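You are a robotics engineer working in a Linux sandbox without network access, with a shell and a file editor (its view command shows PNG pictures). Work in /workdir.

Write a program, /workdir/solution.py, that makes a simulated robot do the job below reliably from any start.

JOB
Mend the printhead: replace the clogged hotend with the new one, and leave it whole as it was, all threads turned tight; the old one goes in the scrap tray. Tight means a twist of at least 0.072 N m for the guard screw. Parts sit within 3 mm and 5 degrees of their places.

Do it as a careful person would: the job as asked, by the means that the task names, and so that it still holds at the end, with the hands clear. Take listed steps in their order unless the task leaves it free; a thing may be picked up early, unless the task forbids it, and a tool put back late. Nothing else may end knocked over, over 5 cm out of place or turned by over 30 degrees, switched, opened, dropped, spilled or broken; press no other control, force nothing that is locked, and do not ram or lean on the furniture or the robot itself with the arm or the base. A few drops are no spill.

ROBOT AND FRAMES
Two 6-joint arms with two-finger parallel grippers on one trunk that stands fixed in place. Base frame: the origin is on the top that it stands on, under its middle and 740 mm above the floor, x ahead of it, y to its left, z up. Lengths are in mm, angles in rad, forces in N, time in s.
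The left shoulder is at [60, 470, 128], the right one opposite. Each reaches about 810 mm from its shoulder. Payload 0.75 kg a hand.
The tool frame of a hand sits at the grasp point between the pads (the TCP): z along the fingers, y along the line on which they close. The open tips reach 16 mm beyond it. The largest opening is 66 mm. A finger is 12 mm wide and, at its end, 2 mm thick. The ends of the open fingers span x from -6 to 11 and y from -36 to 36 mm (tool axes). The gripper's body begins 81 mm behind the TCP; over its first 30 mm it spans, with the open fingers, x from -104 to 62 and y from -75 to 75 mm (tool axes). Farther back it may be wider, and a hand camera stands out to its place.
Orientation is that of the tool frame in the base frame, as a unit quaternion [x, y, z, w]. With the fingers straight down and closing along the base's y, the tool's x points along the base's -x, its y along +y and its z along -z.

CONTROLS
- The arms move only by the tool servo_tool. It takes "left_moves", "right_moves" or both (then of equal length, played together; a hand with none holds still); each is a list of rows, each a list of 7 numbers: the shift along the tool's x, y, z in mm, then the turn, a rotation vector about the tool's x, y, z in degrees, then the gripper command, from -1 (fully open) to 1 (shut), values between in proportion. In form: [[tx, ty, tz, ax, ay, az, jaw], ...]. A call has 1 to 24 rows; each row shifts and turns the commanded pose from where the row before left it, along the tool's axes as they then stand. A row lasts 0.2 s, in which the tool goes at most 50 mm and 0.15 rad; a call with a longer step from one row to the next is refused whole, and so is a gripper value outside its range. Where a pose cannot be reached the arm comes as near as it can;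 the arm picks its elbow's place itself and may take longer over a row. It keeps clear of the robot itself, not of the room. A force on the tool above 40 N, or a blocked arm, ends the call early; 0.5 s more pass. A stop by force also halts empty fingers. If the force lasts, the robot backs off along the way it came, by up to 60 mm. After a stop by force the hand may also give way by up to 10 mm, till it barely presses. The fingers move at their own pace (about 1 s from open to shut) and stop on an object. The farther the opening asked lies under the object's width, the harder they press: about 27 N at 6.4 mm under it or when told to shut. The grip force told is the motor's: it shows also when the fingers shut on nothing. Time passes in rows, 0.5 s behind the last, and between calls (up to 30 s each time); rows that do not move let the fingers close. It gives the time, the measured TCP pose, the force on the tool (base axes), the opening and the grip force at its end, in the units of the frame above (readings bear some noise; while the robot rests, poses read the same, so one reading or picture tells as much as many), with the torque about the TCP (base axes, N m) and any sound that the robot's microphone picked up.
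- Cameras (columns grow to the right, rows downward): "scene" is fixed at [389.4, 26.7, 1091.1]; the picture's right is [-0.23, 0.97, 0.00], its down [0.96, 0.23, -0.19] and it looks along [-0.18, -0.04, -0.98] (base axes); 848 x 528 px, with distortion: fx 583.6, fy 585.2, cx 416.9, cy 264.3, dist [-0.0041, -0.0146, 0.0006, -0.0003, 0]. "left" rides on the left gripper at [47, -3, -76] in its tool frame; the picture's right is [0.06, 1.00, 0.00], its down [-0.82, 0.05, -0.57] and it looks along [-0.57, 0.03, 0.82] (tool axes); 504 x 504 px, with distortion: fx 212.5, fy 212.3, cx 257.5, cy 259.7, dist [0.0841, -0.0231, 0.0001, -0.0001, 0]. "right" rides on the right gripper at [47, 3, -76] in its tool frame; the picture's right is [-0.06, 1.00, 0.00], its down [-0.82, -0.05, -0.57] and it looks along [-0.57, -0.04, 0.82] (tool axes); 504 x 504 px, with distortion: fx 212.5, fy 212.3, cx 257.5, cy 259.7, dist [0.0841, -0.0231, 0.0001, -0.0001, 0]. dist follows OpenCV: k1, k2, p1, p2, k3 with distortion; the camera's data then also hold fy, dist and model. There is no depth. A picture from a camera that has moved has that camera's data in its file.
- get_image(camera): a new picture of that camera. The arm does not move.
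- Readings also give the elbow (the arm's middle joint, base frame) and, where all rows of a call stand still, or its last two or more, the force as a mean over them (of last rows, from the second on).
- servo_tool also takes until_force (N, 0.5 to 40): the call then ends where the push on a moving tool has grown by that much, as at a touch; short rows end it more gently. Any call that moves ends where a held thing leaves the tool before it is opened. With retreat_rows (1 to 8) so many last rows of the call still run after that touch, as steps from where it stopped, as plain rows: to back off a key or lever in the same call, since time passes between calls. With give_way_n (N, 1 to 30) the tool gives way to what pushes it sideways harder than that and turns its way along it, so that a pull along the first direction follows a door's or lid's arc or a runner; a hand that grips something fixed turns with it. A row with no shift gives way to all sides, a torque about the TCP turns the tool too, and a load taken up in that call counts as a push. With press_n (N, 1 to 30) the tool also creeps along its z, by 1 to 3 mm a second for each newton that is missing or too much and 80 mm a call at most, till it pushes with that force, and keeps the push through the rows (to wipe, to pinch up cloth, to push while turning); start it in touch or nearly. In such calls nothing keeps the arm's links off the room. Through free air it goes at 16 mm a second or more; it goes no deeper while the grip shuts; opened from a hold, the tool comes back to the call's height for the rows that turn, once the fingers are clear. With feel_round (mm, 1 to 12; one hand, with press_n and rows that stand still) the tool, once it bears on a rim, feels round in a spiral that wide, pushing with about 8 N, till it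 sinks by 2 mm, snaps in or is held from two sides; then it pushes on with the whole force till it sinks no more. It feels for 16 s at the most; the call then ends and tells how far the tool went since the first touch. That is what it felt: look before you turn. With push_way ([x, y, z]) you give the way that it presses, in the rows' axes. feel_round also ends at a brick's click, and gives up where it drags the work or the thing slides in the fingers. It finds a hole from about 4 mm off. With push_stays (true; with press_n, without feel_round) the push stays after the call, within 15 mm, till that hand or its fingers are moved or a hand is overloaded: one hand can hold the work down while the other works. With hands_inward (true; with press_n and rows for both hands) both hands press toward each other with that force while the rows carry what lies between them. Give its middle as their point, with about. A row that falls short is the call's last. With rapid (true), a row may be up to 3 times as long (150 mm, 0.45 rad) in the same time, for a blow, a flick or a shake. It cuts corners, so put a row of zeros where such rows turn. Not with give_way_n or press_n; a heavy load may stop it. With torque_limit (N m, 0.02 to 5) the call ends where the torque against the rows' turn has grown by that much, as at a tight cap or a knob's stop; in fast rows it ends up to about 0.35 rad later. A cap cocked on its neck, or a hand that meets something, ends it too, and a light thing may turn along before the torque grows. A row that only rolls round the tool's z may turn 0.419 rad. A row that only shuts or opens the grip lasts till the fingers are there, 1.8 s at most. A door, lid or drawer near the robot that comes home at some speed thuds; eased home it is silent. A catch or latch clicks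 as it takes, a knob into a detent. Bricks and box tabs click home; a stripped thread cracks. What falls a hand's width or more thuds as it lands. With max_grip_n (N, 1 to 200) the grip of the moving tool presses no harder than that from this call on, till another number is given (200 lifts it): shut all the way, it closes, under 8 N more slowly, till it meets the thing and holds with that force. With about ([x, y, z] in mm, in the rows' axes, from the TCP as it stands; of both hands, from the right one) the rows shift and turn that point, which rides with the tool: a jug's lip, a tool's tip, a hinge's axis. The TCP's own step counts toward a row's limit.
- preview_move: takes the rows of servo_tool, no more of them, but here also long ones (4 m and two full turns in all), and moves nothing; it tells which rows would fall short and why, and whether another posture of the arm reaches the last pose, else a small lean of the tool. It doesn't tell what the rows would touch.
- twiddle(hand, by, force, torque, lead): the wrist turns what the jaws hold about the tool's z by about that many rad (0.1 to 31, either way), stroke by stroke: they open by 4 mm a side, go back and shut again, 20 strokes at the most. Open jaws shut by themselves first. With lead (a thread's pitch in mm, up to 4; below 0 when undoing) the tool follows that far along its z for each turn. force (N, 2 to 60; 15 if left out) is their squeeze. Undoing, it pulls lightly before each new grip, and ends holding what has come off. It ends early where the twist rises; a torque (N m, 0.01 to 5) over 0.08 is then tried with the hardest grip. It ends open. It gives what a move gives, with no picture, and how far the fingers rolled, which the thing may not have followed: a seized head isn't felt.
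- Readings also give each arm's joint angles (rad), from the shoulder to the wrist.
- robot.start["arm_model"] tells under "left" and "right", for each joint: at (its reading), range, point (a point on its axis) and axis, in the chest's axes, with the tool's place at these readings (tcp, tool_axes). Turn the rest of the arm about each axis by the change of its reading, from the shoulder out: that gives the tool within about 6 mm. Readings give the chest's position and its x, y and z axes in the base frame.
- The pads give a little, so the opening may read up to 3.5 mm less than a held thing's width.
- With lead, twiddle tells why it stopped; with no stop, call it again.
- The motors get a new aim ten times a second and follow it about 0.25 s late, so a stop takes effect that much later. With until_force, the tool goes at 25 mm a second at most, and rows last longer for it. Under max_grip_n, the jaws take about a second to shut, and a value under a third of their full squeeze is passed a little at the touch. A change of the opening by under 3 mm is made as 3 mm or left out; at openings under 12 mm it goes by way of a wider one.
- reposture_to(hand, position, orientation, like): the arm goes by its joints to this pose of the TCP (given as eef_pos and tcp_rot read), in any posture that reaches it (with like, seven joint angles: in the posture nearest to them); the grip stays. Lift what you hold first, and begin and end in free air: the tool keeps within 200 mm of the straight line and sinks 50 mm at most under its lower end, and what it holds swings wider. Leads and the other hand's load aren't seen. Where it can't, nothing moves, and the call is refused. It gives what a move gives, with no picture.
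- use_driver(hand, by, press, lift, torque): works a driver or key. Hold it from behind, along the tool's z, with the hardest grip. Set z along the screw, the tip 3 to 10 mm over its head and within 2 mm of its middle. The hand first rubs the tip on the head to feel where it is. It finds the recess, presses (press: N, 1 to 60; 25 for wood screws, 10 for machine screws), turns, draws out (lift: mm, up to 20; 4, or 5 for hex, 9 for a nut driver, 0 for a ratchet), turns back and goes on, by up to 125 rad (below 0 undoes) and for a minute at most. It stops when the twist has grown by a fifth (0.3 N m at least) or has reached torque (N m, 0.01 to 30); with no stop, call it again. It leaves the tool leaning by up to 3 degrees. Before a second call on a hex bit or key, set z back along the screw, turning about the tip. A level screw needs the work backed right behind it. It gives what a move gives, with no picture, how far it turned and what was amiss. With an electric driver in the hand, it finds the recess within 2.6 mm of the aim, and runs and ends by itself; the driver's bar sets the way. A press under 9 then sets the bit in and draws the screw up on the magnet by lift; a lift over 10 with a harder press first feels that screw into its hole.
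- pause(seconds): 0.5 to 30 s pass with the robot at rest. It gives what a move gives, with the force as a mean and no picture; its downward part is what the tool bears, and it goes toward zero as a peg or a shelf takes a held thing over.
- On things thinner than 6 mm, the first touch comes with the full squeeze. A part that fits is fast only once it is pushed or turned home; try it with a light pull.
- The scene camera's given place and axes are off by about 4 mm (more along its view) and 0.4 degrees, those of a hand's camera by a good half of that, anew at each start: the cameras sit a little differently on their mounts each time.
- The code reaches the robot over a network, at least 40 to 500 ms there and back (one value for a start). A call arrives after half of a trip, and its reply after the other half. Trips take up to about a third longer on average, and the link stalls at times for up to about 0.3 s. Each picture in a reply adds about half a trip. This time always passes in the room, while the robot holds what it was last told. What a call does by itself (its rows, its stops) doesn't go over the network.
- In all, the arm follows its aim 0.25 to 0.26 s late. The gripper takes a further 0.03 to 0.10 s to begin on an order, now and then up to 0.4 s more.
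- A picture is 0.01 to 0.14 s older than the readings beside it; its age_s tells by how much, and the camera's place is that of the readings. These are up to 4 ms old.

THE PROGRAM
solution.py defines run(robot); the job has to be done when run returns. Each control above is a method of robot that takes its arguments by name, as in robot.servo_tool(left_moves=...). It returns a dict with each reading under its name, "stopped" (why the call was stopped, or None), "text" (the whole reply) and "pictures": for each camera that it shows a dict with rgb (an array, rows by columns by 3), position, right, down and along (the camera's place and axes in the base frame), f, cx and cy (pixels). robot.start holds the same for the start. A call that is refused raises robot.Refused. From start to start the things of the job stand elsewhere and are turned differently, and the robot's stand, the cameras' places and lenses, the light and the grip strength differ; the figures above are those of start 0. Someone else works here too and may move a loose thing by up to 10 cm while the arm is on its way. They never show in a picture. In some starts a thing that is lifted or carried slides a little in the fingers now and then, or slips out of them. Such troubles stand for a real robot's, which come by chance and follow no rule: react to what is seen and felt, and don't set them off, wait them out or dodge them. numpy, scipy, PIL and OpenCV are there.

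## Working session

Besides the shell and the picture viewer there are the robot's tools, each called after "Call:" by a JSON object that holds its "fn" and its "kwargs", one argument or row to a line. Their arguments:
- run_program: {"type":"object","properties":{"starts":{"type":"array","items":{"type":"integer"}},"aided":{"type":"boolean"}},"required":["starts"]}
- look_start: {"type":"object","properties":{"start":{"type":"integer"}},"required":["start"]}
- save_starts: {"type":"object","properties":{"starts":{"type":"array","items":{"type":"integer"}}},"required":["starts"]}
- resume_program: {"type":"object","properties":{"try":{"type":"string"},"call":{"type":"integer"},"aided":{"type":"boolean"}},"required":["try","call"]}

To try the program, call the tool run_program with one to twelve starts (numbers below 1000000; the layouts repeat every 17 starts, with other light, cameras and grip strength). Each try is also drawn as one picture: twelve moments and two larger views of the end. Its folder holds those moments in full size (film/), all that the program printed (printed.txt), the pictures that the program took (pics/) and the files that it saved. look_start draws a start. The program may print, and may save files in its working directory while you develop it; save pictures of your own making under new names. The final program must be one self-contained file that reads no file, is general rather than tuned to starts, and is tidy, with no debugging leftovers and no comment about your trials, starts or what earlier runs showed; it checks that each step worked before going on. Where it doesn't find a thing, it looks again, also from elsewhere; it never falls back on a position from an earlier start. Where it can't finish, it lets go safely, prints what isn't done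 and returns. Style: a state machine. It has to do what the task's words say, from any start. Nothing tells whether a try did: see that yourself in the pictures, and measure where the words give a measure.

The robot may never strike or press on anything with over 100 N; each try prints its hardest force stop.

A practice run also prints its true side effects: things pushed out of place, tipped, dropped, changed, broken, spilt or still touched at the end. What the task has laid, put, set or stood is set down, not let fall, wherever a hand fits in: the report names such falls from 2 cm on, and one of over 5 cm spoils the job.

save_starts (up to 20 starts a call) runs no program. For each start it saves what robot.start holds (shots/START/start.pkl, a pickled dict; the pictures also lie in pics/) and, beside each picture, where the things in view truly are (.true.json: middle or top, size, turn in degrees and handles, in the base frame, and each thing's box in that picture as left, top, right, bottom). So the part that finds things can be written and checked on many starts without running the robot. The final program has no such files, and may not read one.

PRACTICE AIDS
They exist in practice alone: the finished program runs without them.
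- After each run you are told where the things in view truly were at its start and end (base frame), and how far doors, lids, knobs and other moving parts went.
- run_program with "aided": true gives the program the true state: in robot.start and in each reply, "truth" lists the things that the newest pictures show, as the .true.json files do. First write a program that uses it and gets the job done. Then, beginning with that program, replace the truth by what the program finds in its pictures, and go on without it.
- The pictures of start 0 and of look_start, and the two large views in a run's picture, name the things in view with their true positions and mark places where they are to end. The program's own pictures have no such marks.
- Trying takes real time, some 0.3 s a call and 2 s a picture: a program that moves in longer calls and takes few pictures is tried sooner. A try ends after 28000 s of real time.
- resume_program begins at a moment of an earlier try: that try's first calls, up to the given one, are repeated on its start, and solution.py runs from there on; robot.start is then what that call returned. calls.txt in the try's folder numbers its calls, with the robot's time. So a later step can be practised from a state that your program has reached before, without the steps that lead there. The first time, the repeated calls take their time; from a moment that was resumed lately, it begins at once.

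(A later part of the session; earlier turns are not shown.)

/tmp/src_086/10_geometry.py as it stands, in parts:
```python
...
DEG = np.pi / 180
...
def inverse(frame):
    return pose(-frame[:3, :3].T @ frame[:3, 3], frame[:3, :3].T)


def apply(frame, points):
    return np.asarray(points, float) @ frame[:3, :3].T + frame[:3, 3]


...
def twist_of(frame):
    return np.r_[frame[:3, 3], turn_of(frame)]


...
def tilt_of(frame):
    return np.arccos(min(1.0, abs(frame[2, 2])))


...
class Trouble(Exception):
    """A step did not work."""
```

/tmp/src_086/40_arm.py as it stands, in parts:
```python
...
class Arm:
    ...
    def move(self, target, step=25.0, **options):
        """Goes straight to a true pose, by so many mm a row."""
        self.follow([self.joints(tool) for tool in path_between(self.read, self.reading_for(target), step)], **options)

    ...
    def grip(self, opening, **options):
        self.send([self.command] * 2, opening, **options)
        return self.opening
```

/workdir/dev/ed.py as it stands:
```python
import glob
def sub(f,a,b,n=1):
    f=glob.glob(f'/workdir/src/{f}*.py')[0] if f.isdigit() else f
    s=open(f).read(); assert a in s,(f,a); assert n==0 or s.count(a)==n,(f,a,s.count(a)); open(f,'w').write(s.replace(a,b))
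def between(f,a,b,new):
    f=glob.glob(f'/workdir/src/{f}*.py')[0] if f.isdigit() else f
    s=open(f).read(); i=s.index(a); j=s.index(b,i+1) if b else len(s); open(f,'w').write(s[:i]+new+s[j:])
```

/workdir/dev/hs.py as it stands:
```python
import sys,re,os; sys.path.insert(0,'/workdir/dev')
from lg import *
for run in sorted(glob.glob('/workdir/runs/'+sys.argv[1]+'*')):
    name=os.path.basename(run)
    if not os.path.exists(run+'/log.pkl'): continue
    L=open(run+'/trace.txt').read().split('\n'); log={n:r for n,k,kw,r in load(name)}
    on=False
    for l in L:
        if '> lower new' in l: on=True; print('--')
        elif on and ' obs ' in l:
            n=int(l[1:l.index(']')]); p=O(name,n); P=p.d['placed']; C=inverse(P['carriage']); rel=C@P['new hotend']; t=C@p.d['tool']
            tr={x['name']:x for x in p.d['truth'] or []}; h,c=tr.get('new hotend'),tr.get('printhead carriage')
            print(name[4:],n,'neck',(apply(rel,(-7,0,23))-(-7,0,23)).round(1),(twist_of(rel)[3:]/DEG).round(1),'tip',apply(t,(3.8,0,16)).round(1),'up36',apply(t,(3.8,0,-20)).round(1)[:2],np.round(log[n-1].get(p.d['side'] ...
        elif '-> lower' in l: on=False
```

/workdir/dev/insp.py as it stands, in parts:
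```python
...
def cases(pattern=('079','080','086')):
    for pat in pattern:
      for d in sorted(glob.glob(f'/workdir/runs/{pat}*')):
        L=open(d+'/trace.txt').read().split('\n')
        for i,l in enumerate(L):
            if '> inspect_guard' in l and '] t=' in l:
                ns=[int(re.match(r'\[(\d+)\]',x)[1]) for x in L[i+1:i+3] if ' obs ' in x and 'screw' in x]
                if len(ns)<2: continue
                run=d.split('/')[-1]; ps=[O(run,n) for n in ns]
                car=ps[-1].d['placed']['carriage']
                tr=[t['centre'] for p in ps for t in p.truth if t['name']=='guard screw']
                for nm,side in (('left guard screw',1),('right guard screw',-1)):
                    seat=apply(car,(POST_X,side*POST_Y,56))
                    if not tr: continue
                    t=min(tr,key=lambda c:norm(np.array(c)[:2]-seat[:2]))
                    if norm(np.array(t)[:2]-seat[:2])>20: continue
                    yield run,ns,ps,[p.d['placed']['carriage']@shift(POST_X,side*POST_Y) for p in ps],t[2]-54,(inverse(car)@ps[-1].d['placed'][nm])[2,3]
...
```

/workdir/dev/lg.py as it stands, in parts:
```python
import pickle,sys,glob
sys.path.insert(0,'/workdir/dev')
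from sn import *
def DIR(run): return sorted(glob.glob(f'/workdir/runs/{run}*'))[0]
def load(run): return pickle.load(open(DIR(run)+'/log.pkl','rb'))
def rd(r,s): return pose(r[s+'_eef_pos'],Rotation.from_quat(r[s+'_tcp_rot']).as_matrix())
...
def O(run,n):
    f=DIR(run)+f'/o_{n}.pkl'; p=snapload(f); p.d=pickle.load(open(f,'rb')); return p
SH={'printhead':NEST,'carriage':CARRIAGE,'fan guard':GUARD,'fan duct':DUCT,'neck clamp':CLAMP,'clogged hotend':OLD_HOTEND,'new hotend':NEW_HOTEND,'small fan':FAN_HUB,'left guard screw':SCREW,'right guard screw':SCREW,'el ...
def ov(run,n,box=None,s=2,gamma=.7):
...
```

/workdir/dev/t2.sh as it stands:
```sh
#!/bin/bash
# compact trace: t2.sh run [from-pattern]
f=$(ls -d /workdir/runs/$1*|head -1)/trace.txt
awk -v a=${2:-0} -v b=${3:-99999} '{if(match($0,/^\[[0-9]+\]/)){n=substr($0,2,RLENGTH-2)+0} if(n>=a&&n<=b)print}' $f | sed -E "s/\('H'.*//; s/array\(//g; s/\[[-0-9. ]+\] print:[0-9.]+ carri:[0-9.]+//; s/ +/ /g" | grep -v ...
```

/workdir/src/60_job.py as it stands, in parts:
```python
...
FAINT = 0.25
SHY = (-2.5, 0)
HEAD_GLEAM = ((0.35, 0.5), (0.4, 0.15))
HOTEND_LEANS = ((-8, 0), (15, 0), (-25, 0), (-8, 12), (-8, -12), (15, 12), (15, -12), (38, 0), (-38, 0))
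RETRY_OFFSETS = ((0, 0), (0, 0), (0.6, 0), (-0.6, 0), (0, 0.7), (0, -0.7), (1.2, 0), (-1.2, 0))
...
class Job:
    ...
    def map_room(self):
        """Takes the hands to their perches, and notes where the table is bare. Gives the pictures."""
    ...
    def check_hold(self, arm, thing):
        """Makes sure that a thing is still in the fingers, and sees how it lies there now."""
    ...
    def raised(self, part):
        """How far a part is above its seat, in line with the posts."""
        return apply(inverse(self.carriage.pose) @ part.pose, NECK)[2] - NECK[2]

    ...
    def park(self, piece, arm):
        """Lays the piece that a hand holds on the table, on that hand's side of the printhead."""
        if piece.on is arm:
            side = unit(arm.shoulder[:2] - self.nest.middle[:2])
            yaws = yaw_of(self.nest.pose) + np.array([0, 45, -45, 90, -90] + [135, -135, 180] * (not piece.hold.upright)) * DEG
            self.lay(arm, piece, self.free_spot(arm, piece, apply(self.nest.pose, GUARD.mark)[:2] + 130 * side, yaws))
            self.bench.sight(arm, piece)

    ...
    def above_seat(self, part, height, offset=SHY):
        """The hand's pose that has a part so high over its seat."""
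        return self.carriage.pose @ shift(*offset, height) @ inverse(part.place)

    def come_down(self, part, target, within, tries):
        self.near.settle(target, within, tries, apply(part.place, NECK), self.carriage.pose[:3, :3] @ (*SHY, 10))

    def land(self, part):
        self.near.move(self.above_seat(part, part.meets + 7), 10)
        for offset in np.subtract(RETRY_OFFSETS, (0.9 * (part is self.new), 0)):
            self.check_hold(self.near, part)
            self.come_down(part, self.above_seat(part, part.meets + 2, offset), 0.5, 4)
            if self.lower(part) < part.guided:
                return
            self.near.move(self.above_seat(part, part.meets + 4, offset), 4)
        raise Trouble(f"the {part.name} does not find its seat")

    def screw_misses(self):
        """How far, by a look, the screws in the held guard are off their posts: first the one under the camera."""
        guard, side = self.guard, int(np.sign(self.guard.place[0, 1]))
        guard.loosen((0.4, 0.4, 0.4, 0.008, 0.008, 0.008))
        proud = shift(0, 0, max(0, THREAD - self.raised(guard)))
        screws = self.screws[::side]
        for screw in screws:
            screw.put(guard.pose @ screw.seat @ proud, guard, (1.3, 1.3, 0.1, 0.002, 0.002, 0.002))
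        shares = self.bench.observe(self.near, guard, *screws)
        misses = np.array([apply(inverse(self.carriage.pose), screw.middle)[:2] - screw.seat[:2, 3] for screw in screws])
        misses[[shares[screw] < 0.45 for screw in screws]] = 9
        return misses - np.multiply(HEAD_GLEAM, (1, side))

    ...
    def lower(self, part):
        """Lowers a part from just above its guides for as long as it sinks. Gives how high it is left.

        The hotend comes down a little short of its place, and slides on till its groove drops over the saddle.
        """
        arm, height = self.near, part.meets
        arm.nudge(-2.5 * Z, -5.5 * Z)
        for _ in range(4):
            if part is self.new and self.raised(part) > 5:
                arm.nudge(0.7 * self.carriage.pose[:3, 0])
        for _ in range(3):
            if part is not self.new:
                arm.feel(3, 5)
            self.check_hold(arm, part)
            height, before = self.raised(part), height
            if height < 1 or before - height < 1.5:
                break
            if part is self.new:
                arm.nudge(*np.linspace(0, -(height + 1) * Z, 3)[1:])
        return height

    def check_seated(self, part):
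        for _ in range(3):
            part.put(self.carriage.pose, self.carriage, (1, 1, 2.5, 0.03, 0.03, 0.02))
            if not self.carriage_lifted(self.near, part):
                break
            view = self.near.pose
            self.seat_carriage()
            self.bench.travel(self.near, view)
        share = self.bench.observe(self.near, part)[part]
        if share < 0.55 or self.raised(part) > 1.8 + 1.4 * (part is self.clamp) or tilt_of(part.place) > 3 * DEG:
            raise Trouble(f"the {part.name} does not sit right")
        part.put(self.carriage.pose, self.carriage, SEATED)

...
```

```bash
cd /workdir && python3 dev/hs.py 086_start34 | sed -E 's/start34 //; s/array//g; s/ +/ /g' | head -48 | cut -c1-150; echo; python3 dev/hs.py 086_start42 | sed -E 's/start42 //; s/array//g; s/ +/ /g' | head -50| cut -c1-150
```

```text
--
453 neck [-1. -0.1 6.2] [ 0.2 -2.2 0.2] tip [-33.2 -0. 22.2] up36 [-37.8 -0.2] [2. 0. 7.] (([63.5, 0. , 5. ]), 0.0, 4)
--
460 neck [ 0.1 -0.3 2.3] [-0.1 -0.3 -0.1] tip [-32.2 -0.2 19. ] up36 [-35.1 -0.2] [3. 2. 4.] (([62.5, 0. , 2. ]), 0.0, 2)
463 neck [ 0.1 -0.4 1.8] [-0.4 -1.9 0.1] tip [-32.2 -0.4 18.1] up36 [-35.1 -0.2] [ 2. 1. 10.] (([62.5, 0. , 1. ]), 0.0, 2)
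--
511 neck [-0. 0.4 2.8] [-0.1 -1.1 -0.3] tip [-30. 0.5 19.3] up36 [-36.7 0.5] [1. 2. 3.] (([63.5, -1. , 2. ]), 0.0, 2)
514 neck [ 0. -0.2 1.1] [-0.2 -1. -0.6] tip [-30.1 0.2 17.7] up36 [-36.7 0.2] [1. 1. 8.] (([63.5, 0. , 1. ]), -1.0, 2)
517 neck [ 0.3 -0.6 -0.3] [-0.4 0.9 -0.6] tip [-29.8 -0.2 17. ] up36 [-36.5 -0.1] [ 1. 1. 13.] (([62.5, 0. , 0. ]), -1.0, 1)
--
561 neck [-0.9 -0.1 6.1] [-0. -3.6 0.2] tip [-32. -0.2 20.5] up36 [-36.4 -0.1] [ 1. -0. 8.] (([63.5, 0. , 4. ]), 0.0, 5)
--
569 neck [-0.9 -0. 5.9] [-0.1 -3.8 -0.3] tip [-32.7 0.1 20.1] up36 [-34.1 0.2] [ 2. -0. 8.] (([64.5, 0. , 4. ]), 0.0, 5)
--
579 neck [-0.1 0. 5.7] [-0.1 -2.9 -0.3] tip [-32.8 0.1 20.7] up36 [-31.3 0.2] [ 1. -1. 7.] (([63.5, 0. , 5. ]), 0.0, 4)
--
588 neck [-1.5 0. 6. ] [-0.4 -2.1 0.1] tip [-34.3 -0.1 21. ] up36 [-30.7 0.3] [ 1. -1. 7.] (([64.5, 0. , 5. ]), 0.0, 3)
--
595 neck [-1.2 0. 5.9] [-0.1 -2.8 -0.2] tip [-34.4 0. 20.6] up36 [-29.2 0.2] [1. 1. 7.] (([64.5, 0. , 5. ]), 0.0, 4)
--
607 neck [-1.9 -0.1 6. ] [-0.3 -0. 0.3] tip [-35.7 -0.3 22.2] up36 [-28.2 -0. ] [ 4. 2. 12.] (([65.5, 0. , 6. ]), 0.0, 1)
--
618 neck [-1.1 -0.6 6.7] [-0.4 0.4 -0. ] tip [-34.9 -0.6 23.1] up36 [-27.2 -0.3] [ 3. 0. 12.] (([64.5, 1. , 7. ]), 0.0, 1)
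--
632 neck [-3. 0.1 6.3] [ 0.6 -0.5 0.1] tip [-36.5 0.3 21.2] up36 [-28.9 -0. ] [3. 1. 9.] (([66.5, 0. , 6. ]), 0.0, 2)
--
660 neck [-1.8 -1.1 7.7] [-0.7 0. 0.5] tip [-35.3 -1.3 22.7] up36 [-27.7 -0.8] [ 4. 0. 15.] (([64.5, 1. , 7. ]), 0.0, 3)
--
673 neck [-2. -0.8 7.9] [-0.4 0.6 0.4] tip [-35.5 -0.8 23. ] up36 [-27.4 -0.6] [ 4. -1. 14.] (([64.5, 0. , 7. ]), 0.0, 2)
--
687 neck [-1.4 -1.1 8.3] [-0.6 0.8 -0.1] tip [-35. -0.9 23.6] up36 [-26.8 -0.6] [ 3. -1. 16.] (([64.5, 1. , 8. ]), -1.0, 2)
--
700 neck [-1.7 -1.1 8.2] [-0.8 0.8 0.4] tip [-35.1 -1.1 23.3] up36 [-27. -0.6] [ 2. -1. 16.] (([64.5, 1. , 8. ]), 0.0, 2)
--
714 neck [-2.2 -0.8 8. ] [-0.3 0.4 0.1] tip [-35.7 -0.9 22.9] up36 [-27.5 -0.7] [ 4. 2. 17.] (([65.5, 0. , 7. ]), 0.0, 2)
--
726 neck [-2.2 -1. 8.1] [-0.6 0.9 0.2] tip [-35.7 -1.1 23. ] up36 [-27.5 -0.7] [ 4. -2. 18.] (([65.5, 1. , 7. ]), 0.0, 2)
--
740 neck [-1.9 -1.2 8.6] [-0.8 0.8 -0.2] tip [-35.3 -1.1 23.4] up36 [-26.9 -0.7] [ 4. -2. 22.] (([64.5, 1. , 8. ]), -1.0, 3)
--
754 neck [-2.7 -8.6 9.9] [ -0.1 -6.4 -10. ] tip [-36.2 -0.8 21.9] up36 [-28.3 -0.7] [ 3. -1. 15.] (([65.5, 0. , 6. ]), 0.0, 4)
754 neck [-2.7 -8.6 9.9] [ -0.1 -6.4 -10. ] tip [-36.2 -0.8 21.9] up36 [-28.3 -0.7] [ 3. -1. 15.] (([65.5, 0. , 6. ]), 0.0, 4)
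--
781 neck [-1. -1. 7.6] [-0.8 -1. -0. ] tip [-33.8 -0.9 23.3] up36 [-26.5 -0.5] [ 3. 0. 17.] (([63.5, 1. , 5. ]), -1.0, 6)
--
792 neck [-1.9 -0.5 7.7] [-0.4 -1. 0.5] tip [-34.6 -0.6 23.2] up36 [-27. -0.4] [ 2. -1. 14.] (([64.5, 0. , 5. ]), 0.0, 5)
--
805 neck [-0.1 -0.6 7.9] [-0.6 -3.6 0. ] tip [-34.3 -0.7 25.7] up36 [-25. -0.3] [ 2. -3. 17.] (([63.5, 0. , 7. ]), 0.0, 3)

--
413 neck [-0.9 0.1 5.7] [-0.3 -3.2 0.1] tip [-31.4 0. 24.9] up36 [-35.5 0.3] [-1. -0. 7.] (([-1.5, 0. , 4. ]), 0.0, 5)
--
424 neck [0.3 0.2 5.4] [ 0.1 -3.4 -0.2] tip [-30.6 0.2 24.5] up36 [-32.4 0.2] [-1. 0. 7.] (([-0.5, 0. , 4. ]), 0.0, 5)
427 neck [0.1 0.1 5.2] [ 0.2 -6.5 -0.2] tip [-30.7 0.1 23. ] up36 [-32.5 0. ] [-1. 0. 17.] (([-0.5, 0. , 3. ]), 0.0, 7)
--
440 neck [-0.6 0.2 5.7] [ 0. -2.2 -1. ] tip [-31.5 0.4 24.7] up36 [-28.8 0.4] [-3. 0. 6.] (([-1.5, 1. , 5. ]), -1.0, 4)
--
454 neck [0. 0.2 5.6] [-0.1 -1.9 -0.6] tip [-31.1 0.2 25.1] up36 [-26.9 0.3] [-3. 1. 8.] (([-0.5, 0. , 5. ]), 0.0, 3)
--
467 neck [-1.5 0.2 6. ] [-0.3 0. -0.5] tip [-32.4 -0. 25.4] up36 [-26.2 0.2] [-3. 1. 6.] (([-1.5, 0. , 5. ]), 0.0, 3)
--
477 neck [-1.3 -0. 6.1] [-0.2 0.6 0. ] tip [-31.7 -0.6 24. ] up36 [-25.6 -0.3] [-2. 1. 7.] (([-1.5, 0. , 4. ]), 1.0, 6)
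--
491 neck [ 0.9 -0.5 1. ] [-0.2 3.2 0. ] tip [-29.2 -0.4 25.1] up36 [-22.2 -0.2] [-2. 2. 13.] (([1.5, 0. , 5. ]), 1.0, 5)
491 neck [ 0.9 -0.5 1. ] [-0.2 3.2 0. ] tip [-29.2 -0.4 25.1] up36 [-22.2 -0.2] [-2. 2. 13.] (([1.5, 0. , 5. ]), 1.0, 5)
--
504 neck [-1.8 0. 5.8] [ 0.1 -0.4 0.2] tip [-33.6 -0.3 26.9] up36 [-23.1 -0.2] [-3. 3. 11.] (([-2.5, 0. , 7. ]), 1.0, 2)
--
531 neck [-1. -0.3 6.3] [-0.2 -0.1 0.4] tip [-32.7 -0.7 27.5] up36 [-21.9 -0.4] [-4. 2. 11.] (([-1.5, 0. , 8. ]), 1.0, 2)
--
545 neck [-1.4 -0.3 6.2] [-0.3 0.2 0.5] tip [-33.1 -0.7 27.6] up36 [-22.3 -0.4] [-3. 1. 10.] (([-1.5, 0. , 8. ]), 1.0, 2)
--
559 neck [ 0.3 -0.4 6.2] [-0.3 0. 0.3] tip [-31.4 -0.7 27.4] up36 [-20.6 -0.4] [-1. 2. 9.] (([-0.5, 0. , 7. ]), 1.0, 2)
--
573 neck [-2.7 -0.2 6.3] [-0.1 0.3 0.4] tip [-34.4 -0.6 27.5] up36 [-23.4 -0.4] [-4. 4. 11.] (([-2.5, 0. , 7. ]), 1.0, 2)
--
584 neck [-1.6 -0.4 6.6] [-0.3 0.5 0.5] tip [-33.3 -0.8 27.9] up36 [-22.2 -0.5] [-5. 3. 14.] (([-1.5, 0. , 8. ]), 1.0, 2)
--
598 neck [-1.5 -0.6 6.6] [-0.3 0. 0.2] tip [-33.2 -0.9 27.8] up36 [-22.3 -0.6] [-3. 6. 11.] (([-1.5, -1. , 7. ]), 1.0, 2)
--
612 neck [ 0.1 -0. 6.6] [ 0.1 0.2 -0.1] tip [-31.6 -0.2 27.8] up36 [-20.6 -0.2] [-3. 2. 12.] (([-0.5, 0. , 7. ]), 0.0, 2)
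--
626 neck [-1.9 -0.2 6.6] [-0.1 0.1 0.2] tip [-33.6 -0.5 27.8] up36 [-22.7 -0.4] [-2. -0. 10.] (([-2.5, 0. , 7. ]), 1.0, 2)
--
652 neck [-1.2 -0.5 7.1] [-0.5 -0. 0.1] tip [-32.9 -0.7 28.1] up36 [-22.1 -0.3] [-2. 1. 10.] (([-1.5, 0. , 8. ]), 1.0, 2)
--
666 neck [ 0.3 -0.5 6.6] [-0.7 0.3 -0.6] tip [-31.4 -0.5 27.8] up36 [-20.4 -0.1] [-1. 1. 12.] (([-0.5, 0. , 7. ]), 0.0, 2)
--
680 neck [ 0.6 -0.2 6.8] [-0.3 0.2 0.1] tip [-31. -0.5 27.9] up36 [-20.1 -0.3] [-3. 4. 12.] (([0.5, 0. , 7. ]), 0.0, 2)
--
694 neck [-0.8 -0.4 7.1] [-0.3 -0. 0.2] tip [-32.5 -0.7 27.9] up36 [-21.7 -0.5] [-3. 5. 10.] (([-1.5, 0. , 7. ]), 0.0, 2)
--
746 neck [-0.7 0. 6.1] [-0. -2.8 -0.3] tip [-31.3 0.1 22. ] up36 [-36.4 0.1] [-3. 0. 8.] (([-1.5, 1. , 5. ]), 0.0, 4)
--
756 neck [ 0.2 -0.4 4.6] [ 0.2 -0.1 -0.4] tip [-30.9 -0.3 21.8] up36 [-34. -0.4] [-0. -1. 4.] (([-0.5, 0. , 4. ]), -1.0, 1)
759 neck [ 0.5 -0.1 -0.2] [ 0. 0.5 -0.6] tip [-30.7 0. 17.3] up36 [-33.8 0. ] [ 0. -3. 7.] (([-0.5, 0. , 0. ]), -1.0, 0)
```

```bash
cd /workdir && cat > dev/hs2.py <<'EOF'
import sys,re,os; sys.path.insert(0,'/workdir/dev')
from lg import *
for run in sorted(sum((glob.glob('/workdir/runs/'+a+'*') for a in sys.argv[1:]),[])):
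    name=os.path.basename(run)
    if not os.path.exists(run+'/log.pkl'): continue
    L=open(run+'/trace.txt').read().split('\n'); out=[]; pre=None
    def row(l):
        n=int(l[1:l.index(']')]); p=O(name,n); P=p.d['placed']; C=inverse(P['carriage']); rel=C@P['new hotend']
        h=[x for x in p.d['truth'] or [] if x['name']=='new hotend']; k=apply(rel,(-7,0,23))-(-7,0,23)
        return k,twist_of(rel)[3:]/DEG,h[0]['tilt'] if h else -1,apply(C@p.d['tool'],(3.8,0,16)),apply(C@p.d['tool'],(3.8,0,-20))
    for i,l in enumerate(L):
        if '> lower new' in l:
            a=row([x for x in L[:i] if ' obs ' in x][-1]); b=row([x for x in L[i:] if ' obs ' in x][0]); res=[x for x in L[i:] if '-> lower' in x or '##' in x][0]
            ok='-> lower' in res and float(res.split()[-1])<4
            out.append(f"{'OK' if ok else 'no'} u{b[0][0]:.1f} v{b[0][1]:.1f} h{b[0][2]:.1f} p{b[1][1]:.1f}/{b[2]} z{b[3][2]-b[0][2]:.0f} L{b[4][0]:.0f}")
    print(name[:3],name[9:],len(out),' | '.join(out[:3]))
EOF
python3 dev/hs2.py 079 080 086
```

```text
079 17 3 no u-0.6 v-0.2 h6.0 p-1.7/3 z17 L-36 | no u-0.2 v-0.2 h6.0 p-1.3/3 z17 L-35 | OK u0.8 v0.1 h2.6 p-0.2/1 z18 L-33
079 19 1 OK u0.1 v1.2 h4.3 p-0.1/1 z17 L-34
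079 23 1 OK u-0.3 v-0.1 h2.7 p-0.2/1 z18 L-36
079 24 1 OK u0.2 v0.6 h2.5 p-0.1/0 z18 L-36
079 25 1 OK u0.1 v0.5 h3.9 p-1.7/2 z16 L-35
079 27 0 
080 18 3 OK u0.2 v-1.2 h4.8 p-0.1/1 z18 L-36 | no u-1.9 v-0.1 h6.2 p-3.5/5 z15 L-38 | OK u0.4 v0.5 h3.6 p0.1/1 z17 L-34
080 20 29 no u-1.2 v0.2 h8.9 p-7.0/90 z11 L-35 | OK u-0.9 v0.3 h3.3 p-1.4/91 z14 L-32 | no u-0.4 v-0.0 h9.3 p-5.1/92 z14 L-36
080 21 0 
080 22 2 no u-0.7 v-1.1 h5.1 p-2.6/4 z14 L-38 | OK u-0.6 v0.7 h2.1 p0.3/1 z15 L-36
080 26 1 OK u-0.1 v0.5 h1.8 p-0.3/1 z17 L-36
080 28 3 no u-1.1 v0.2 h6.2 p-1.3/3 z15 L-36 | no u-0.6 v0.1 h6.1 p-0.9/3 z16 L-35 | OK u0.8 v0.5 h2.9 p-1.3/3 z15 L-33
080 29 2 no u0.5 v-0.1 h6.8 p-2.4/3 z16 L-35 | OK u-0.2 v0.6 h3.2 p-0.2/1 z17 L-34
080 30 2 no u-0.8 v-0.1 h6.2 p-1.9/3 z16 L-35 | OK u-0.1 v0.5 h3.0 p-0.1/1 z17 L-34
080 31 1 OK u-0.6 v0.3 h3.0 p-0.0/1 z17 L-37
080 32 1 OK u-0.0 v0.5 h3.4 p0.0/1 z18 L-38
080 33 1 OK u-0.2 v0.4 h4.1 p-1.7/3 z17 L-36
080 44 7 no u-0.3 v-0.1 h5.9 p-2.7/4 z16 L-36 | no u-0.7 v0.2 h5.9 p-1.4/3 z17 L-35 | no u-0.1 v0.1 h5.9 p-1.2/3 z17 L-34
086 34 44 no u-1.0 v-0.1 h6.2 p-2.2/4 z16 L-38 | OK u0.1 v-0.3 h2.3 p-0.3/2 z17 L-35 | OK u-0.0 v0.4 h2.8 p-1.1/2 z17 L-37
086 35 1 OK u-0.6 v0.6 h3.2 p0.1/1 z17 L-37
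086 36 3 no u-1.1 v0.2 h6.1 p-3.9/5 z16 L-37 | no u-0.7 v0.1 h6.1 p-2.7/4 z17 L-35 | OK u0.3 v-0.2 h3.6 p-0.2/2 z18 L-32
086 37 0 
086 38 1 OK u-0.9 v-0.3 h2.3 p-0.4/0 z19 L-36
086 39 1 OK u-0.2 v0.5 h3.4 p-0.4/2 z18 L-40
086 40 1 OK u0.1 v0.3 h3.6 p-0.4/-1 z16 L-37
086 41 1 OK u-0.5 v0.7 h3.9 p-0.4/1 z18 L-37
086 42 22 no u-0.9 v0.1 h5.7 p-3.2/5 z19 L-35 | no u0.3 v0.2 h5.4 p-3.4/5 z19 L-32 | no u-0.6 v0.2 h5.7 p-2.2/4 z19 L-29
086 43 1 OK u-0.3 v0.3 h2.7 p0.1/1 z17 L-37
```

```bash
cd /workdir && python3 - <<'EOF'
import sys; sys.path.insert(0,'/workdir/dev')
from ed import *
between('60','''    def land(self, part):''','''    def screw_misses(self):''','''    def land(self, part):
        """Tries for the seat a few times. If the part has turned in the fingers meanwhile, lays it down for a fresh grip."""
        self.near.move(self.above_seat(part, part.meets + 7), 10)
        for offset in np.subtract(RETRY_OFFSETS, (0.4 * (part is self.new), 0)):
            self.check_hold(self.near, part)
            if part is self.new and apply(inverse(part.place), (3.8, 0, -20))[0] > CLEAR_OF_POSTS:
                break
            self.come_down(part, self.above_seat(part, part.meets + 2, offset), 0.5, 4)
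            if self.lower(part) < part.guided:
                return
            self.near.move(self.above_seat(part, part.meets + 4, offset), 4)
        self.near.move(self.above_seat(part, part.lift), 8)
        self.map_room()
        self.park(part, self.near)
        raise Trouble(f"the {part.name} does not find its seat")

''')
sub('60','SHY = (-2.5, 0)\n','SHY = (-2.5, 0)\nCLEAR_OF_POSTS = -31.5\n')
sub('60','if part is self.new and self.raised(part) > 5:','if part is self.new and self.raised(part) > 4:')
sub('60','''        if share < 0.55 or self.raised(part) > 1.8 + 1.4 * (part is self.clamp) or tilt_of(part.place) > 3 * DEG:
''','''        leeway = 3.0 if part in (self.new, self.clamp) else 1.8
        if share < 0.55 or self.raised(part) > leeway or tilt_of(part.place) > 1.7 * leeway * DEG:
''')
EOF
grep "##\|===" runs/086_start39/trace.txt | cut -c1-110 | sed -n 8,30p; dev/t2.sh 086_start39 520 700 150 | grep -v "spot ele\|spot new\|spot clog\|spot fan g\|spot neck" | sed -E 's/obs (r|l) //; s/ +$//; s/hoten:[0-9.]+ clamp:[0-9.]+ //' | head -70
```

```text
=== duct_off call 222 t=302
[240] ## Trouble: the fan duct has slipped from the fingers
=== recover call 240 t=327
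=== duct_off call 250 t=336
=== clamp_off call 250 t=336
=== old_out call 289 t=403
=== scrap call 312 t=428
[325] ## Trouble: the clogged hotend is not where it was
=== recover call 325 t=452
=== scrap call 336 t=465
=== new_in call 365 t=522
=== clamp_on call 444 t=616
=== duct_on call 480 t=674
=== fan_on call 602 t=892
[711] ## Trouble: the small fan does not find its seat
=== recover call 711 t=1135
=== fan_on call 722 t=1145
[819] ## Trouble: the small fan does not find its seat
=== recover call 819 t=1377
=== fan_on call 830 t=1387
[930] ## Trouble: the small fan does not find its seat
=== recover call 930 t=1624
=== fan_on call 941 t=1635
[522] - duct:0.86 est[191.9 -76.1 23.9] true[183. -82. 25.] y-60.2/-63.0 t83.2/86
[525] duct:0.75 est[191.5 -76.4 24. ] true[183. -82. 25.] y-60.6/-63.0 t84.3/86
[532] t=775 > take right fan duct 3
[535] duct:0.81 est[192.2 -76.6 24.6] true[183. -82. 25.] y-53.0/-63.0 t86.5/86
[538] duct:0.83 est[192.2 -76.3 25.3] true[183. -82. 25.] y-49.9/-63.0 t86.5/86
[545] duct:0.89 est[190.7 -75.6 62.7] true[181. -81. 62.] y112.2/-63.0 t88.5/92
[545] t=791 > free_spot right fan duct
[545] t=791 > lay right fan duct
[548] - duct:0.74 est[119.5 -74.8 67.8] true[110. -79. 67.] y-61.1/-63.0 t23.2/23
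[550] t=802 > let_go right fan duct
[555] - duct:0.57 est[126.8 -71.9 19.3] true[117. -77. 19.] y-62.1/-64.0 t0.2/0
[555] spot fan duct ([146., -63.]), 26, [0., 0., 1.])) est[122.2 -74.6 19. ] true[117. -77. 19.] y-63.7/-64.0 t0.0/0
[555] - duct:0.55 est[125.6 -72.2 18.7] true[117. -77. 19.] y-64.8/-64.0 t1.0/0
[555] - duct:0.52 est[125.1 -71.6 18.7] true[117. -77. 19.] y117.7/-64.0 t0.5/0
[559] duct:1.00 est[125.9 -72. 18.8] true[117. -77. 19.] y-63.5/-64.0 t0.8/0
[559] t=821 > take left fan duct 0
[563] - duct:0.97 est[126.4 -72.6 19. ] true[117. -77. 19.] y-63.1/-64.0 t0.7/0
[566] - duct:0.96 est[126.6 -72.6 19.1] true[117. -77. 19.] y-63.2/-64.0 t0.6/0
[576] - duct:0.98 est[126.6 -73.1 47.3] true[117. -78. 47.] y-62.4/-63.0 t0.7/0
[579] duct:0.82 est[166. 75. 91.3] true[159. 70. 91.] y-88.9/-90.0 t0.2/0
[579] t=846 > land fan duct
[582] duct:0.92 est[165. 75.2 54. ] true[158. 70. 54.] y-88.7/-90.0 t0.8/1
[586] t=855 > lower fan duct
[588] !! None stopped in row 2 (left hand): it sank and bears again, or is held from two sides; the commanded pose is now the measured one
[591] duct:0.87 est[169.6 77.7 37.7] true[163. 72. 38.] y-90.1/-91.0 t9.2/10
[592] !! None stopped in row 2 (left hand): it sank and bears again, or is held from two sides; the commanded pose is now the measured one
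[595] duct:0.90 est[168.9 78.3 36.8] true[163. 73. 37.] y-89.9/-91.0 t10.9/11
 -> lower 8.153276299374042
[595] t=885 > let_go left fan duct carriage
[598] t=889 > check_seated fan duct
[600] duct:0.74 est[170.7 75.7 27.7] true[164. 72. 35.] y-90.2/-90.0 t3.2/12
[602] duct:0.71 est[170.8 75.7 28. ] true[164. 72. 35.] y-90.3/-90.0 t2.7/12
=== fan_on call 602 t=892
[602] t=892 > install small fan
[602] t=892 > fetch left small fan
[602] t=892 > take left small fan 0
[605] duct:0.00 fan:0.91 est[216.3 209.9 4.8] true[212. 203. 5.] y-178.2/-180.0 t0.4/0
[608] - fan:0.89 est[216.2 209.8 4.8] true[212. 203. 5.] y-178.3/-180.0 t0.4/0
[617] duct:0.00 fan:0.80 est[216.3 210.4 38.7] true[213. 204. 39.] y-178.3/-179.0 t0.9/0
[620] duct:0.21 fan:0.72 est[163. 76.6 76. ] true[157. 71. 76.] y-88.9/-90.0 t0.9/1
[620] t=916 > land small fan
[623] duct:0.88 fan:0.40 est[162.4 76.9 59.1] true[156. 72. 59.] y-89.1/-90.0 t0.4/1
[623] duct:0.85 fan:0.48 est[161.8 79.9 63.5] true[156. 72. 59.] y-86.1/-90.0 t10.4/1
[625] t=922 > lower small fan
[630] duct:0.71 fan:0.57 est[166.3 76.1 50.4] true[160. 69. 49.] y-89.0/-90.0 t0.7/0
[630] duct:0.78 fan:0.76 est[166.1 76.8 52.4] true[160. 69. 49.] y-88.8/-90.0 t4.7/0
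 -> lower 3.637493066216237
[633] duct:0.76 fan:0.84 est[166.1 76.8 53.7] true[160. 69. 51.] y-88.5/-90.0 t1.0/4
[637] t=950 > lower small fan
[642] duct:0.73 fan:0.68 est[166.5 71.4 53.6] true[160. 64. 52.] y-89.5/-91.0 t2.7/6
[642] duct:0.77 fan:0.77 est[166.5 72.4 55.2] true[160. 64. 52.] y-87.8/-91.0 t2.0/6
 -> lower 6.819023668058158
[645] duct:0.74 fan:0.73 est[165.8 71.3 57.8] true[159. 64. 56.] y-89.4/-92.0 t1.8/7
[649] t=978 > lower small fan
[654] duct:0.62 fan:0.68 est[166.3 73. 54.1] true[160. 66. 52.] y-90.2/-92.0 t2.3/7
[654] duct:0.62 fan:0.50 est[165.4 79.1 60.6] true[160. 66. 52.] y-87.8/-92.0 t3.5/7
 -> lower 5.05677581230492
[657] duct:0.67 fan:0.68 est[167.4 75.5 59.9] true[161. 69. 58.] y-89.1/-91.0 t0.7/5
[657] duct:0.57 fan:0.38 est[167.6 75.7 60.3] true[161. 69. 58.] y-89.0/-91.0 t0.5/5
[659] t=1004 > lower small fan
[664] duct:0.74 fan:0.73 est[166.7 73.8 54.6] true[160. 67. 52.] y-88.6/-90.0 t1.0/5
 -> lower 5.172759244767917
[667] duct:0.82 fan:0.80 est[165.7 77.9 55.8] true[158. 70. 52.] y-88.9/-91.0 t1.5/4
[671] t=1032 > lower small fan
[676] duct:0.46 fan:0.58 est[165.4 76.9 54.7] true[158. 69. 52.] y-88.7/-91.0 t0.3/1
[676] duct:0.63 fan:0.60 est[165.3 76.9 54.8] true[158. 69. 52.] y-88.7/-91.0 t0.6/1
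 -> lower 5.617003235514147
[679] duct:0.64 fan:0.68 est[165.2 74.3 56.5] true[158. 68. 55.] y-88.8/-91.0 t2.0/1
[679] duct:0.62 fan:0.40 est[165.4 75.8 57.5] true[158. 68. 55.] y-88.8/-91.0 t0.3/1
[683] t=1060 > lower small fan
```

```bash
cd /workdir && wc -l src/*.py && python3 dev/lint.py | tail -30 && ls runs 2>/dev/null | tail -5; ls
```

```text
    98 src/10_geometry.py
   346 src/20_vision.py
   181 src/30_shapes.py
   319 src/40_arm.py
   390 src/50_bench.py
  1136 src/60_job.py
  2470 total
undefined set()
unused []
attrs set()
lines 2470 long>130 16
086_start39
086_start40
086_start41
086_start42
086_start43
__pycache__
dev
pics
runs
shots
show.py
solution.py
src
start0
```

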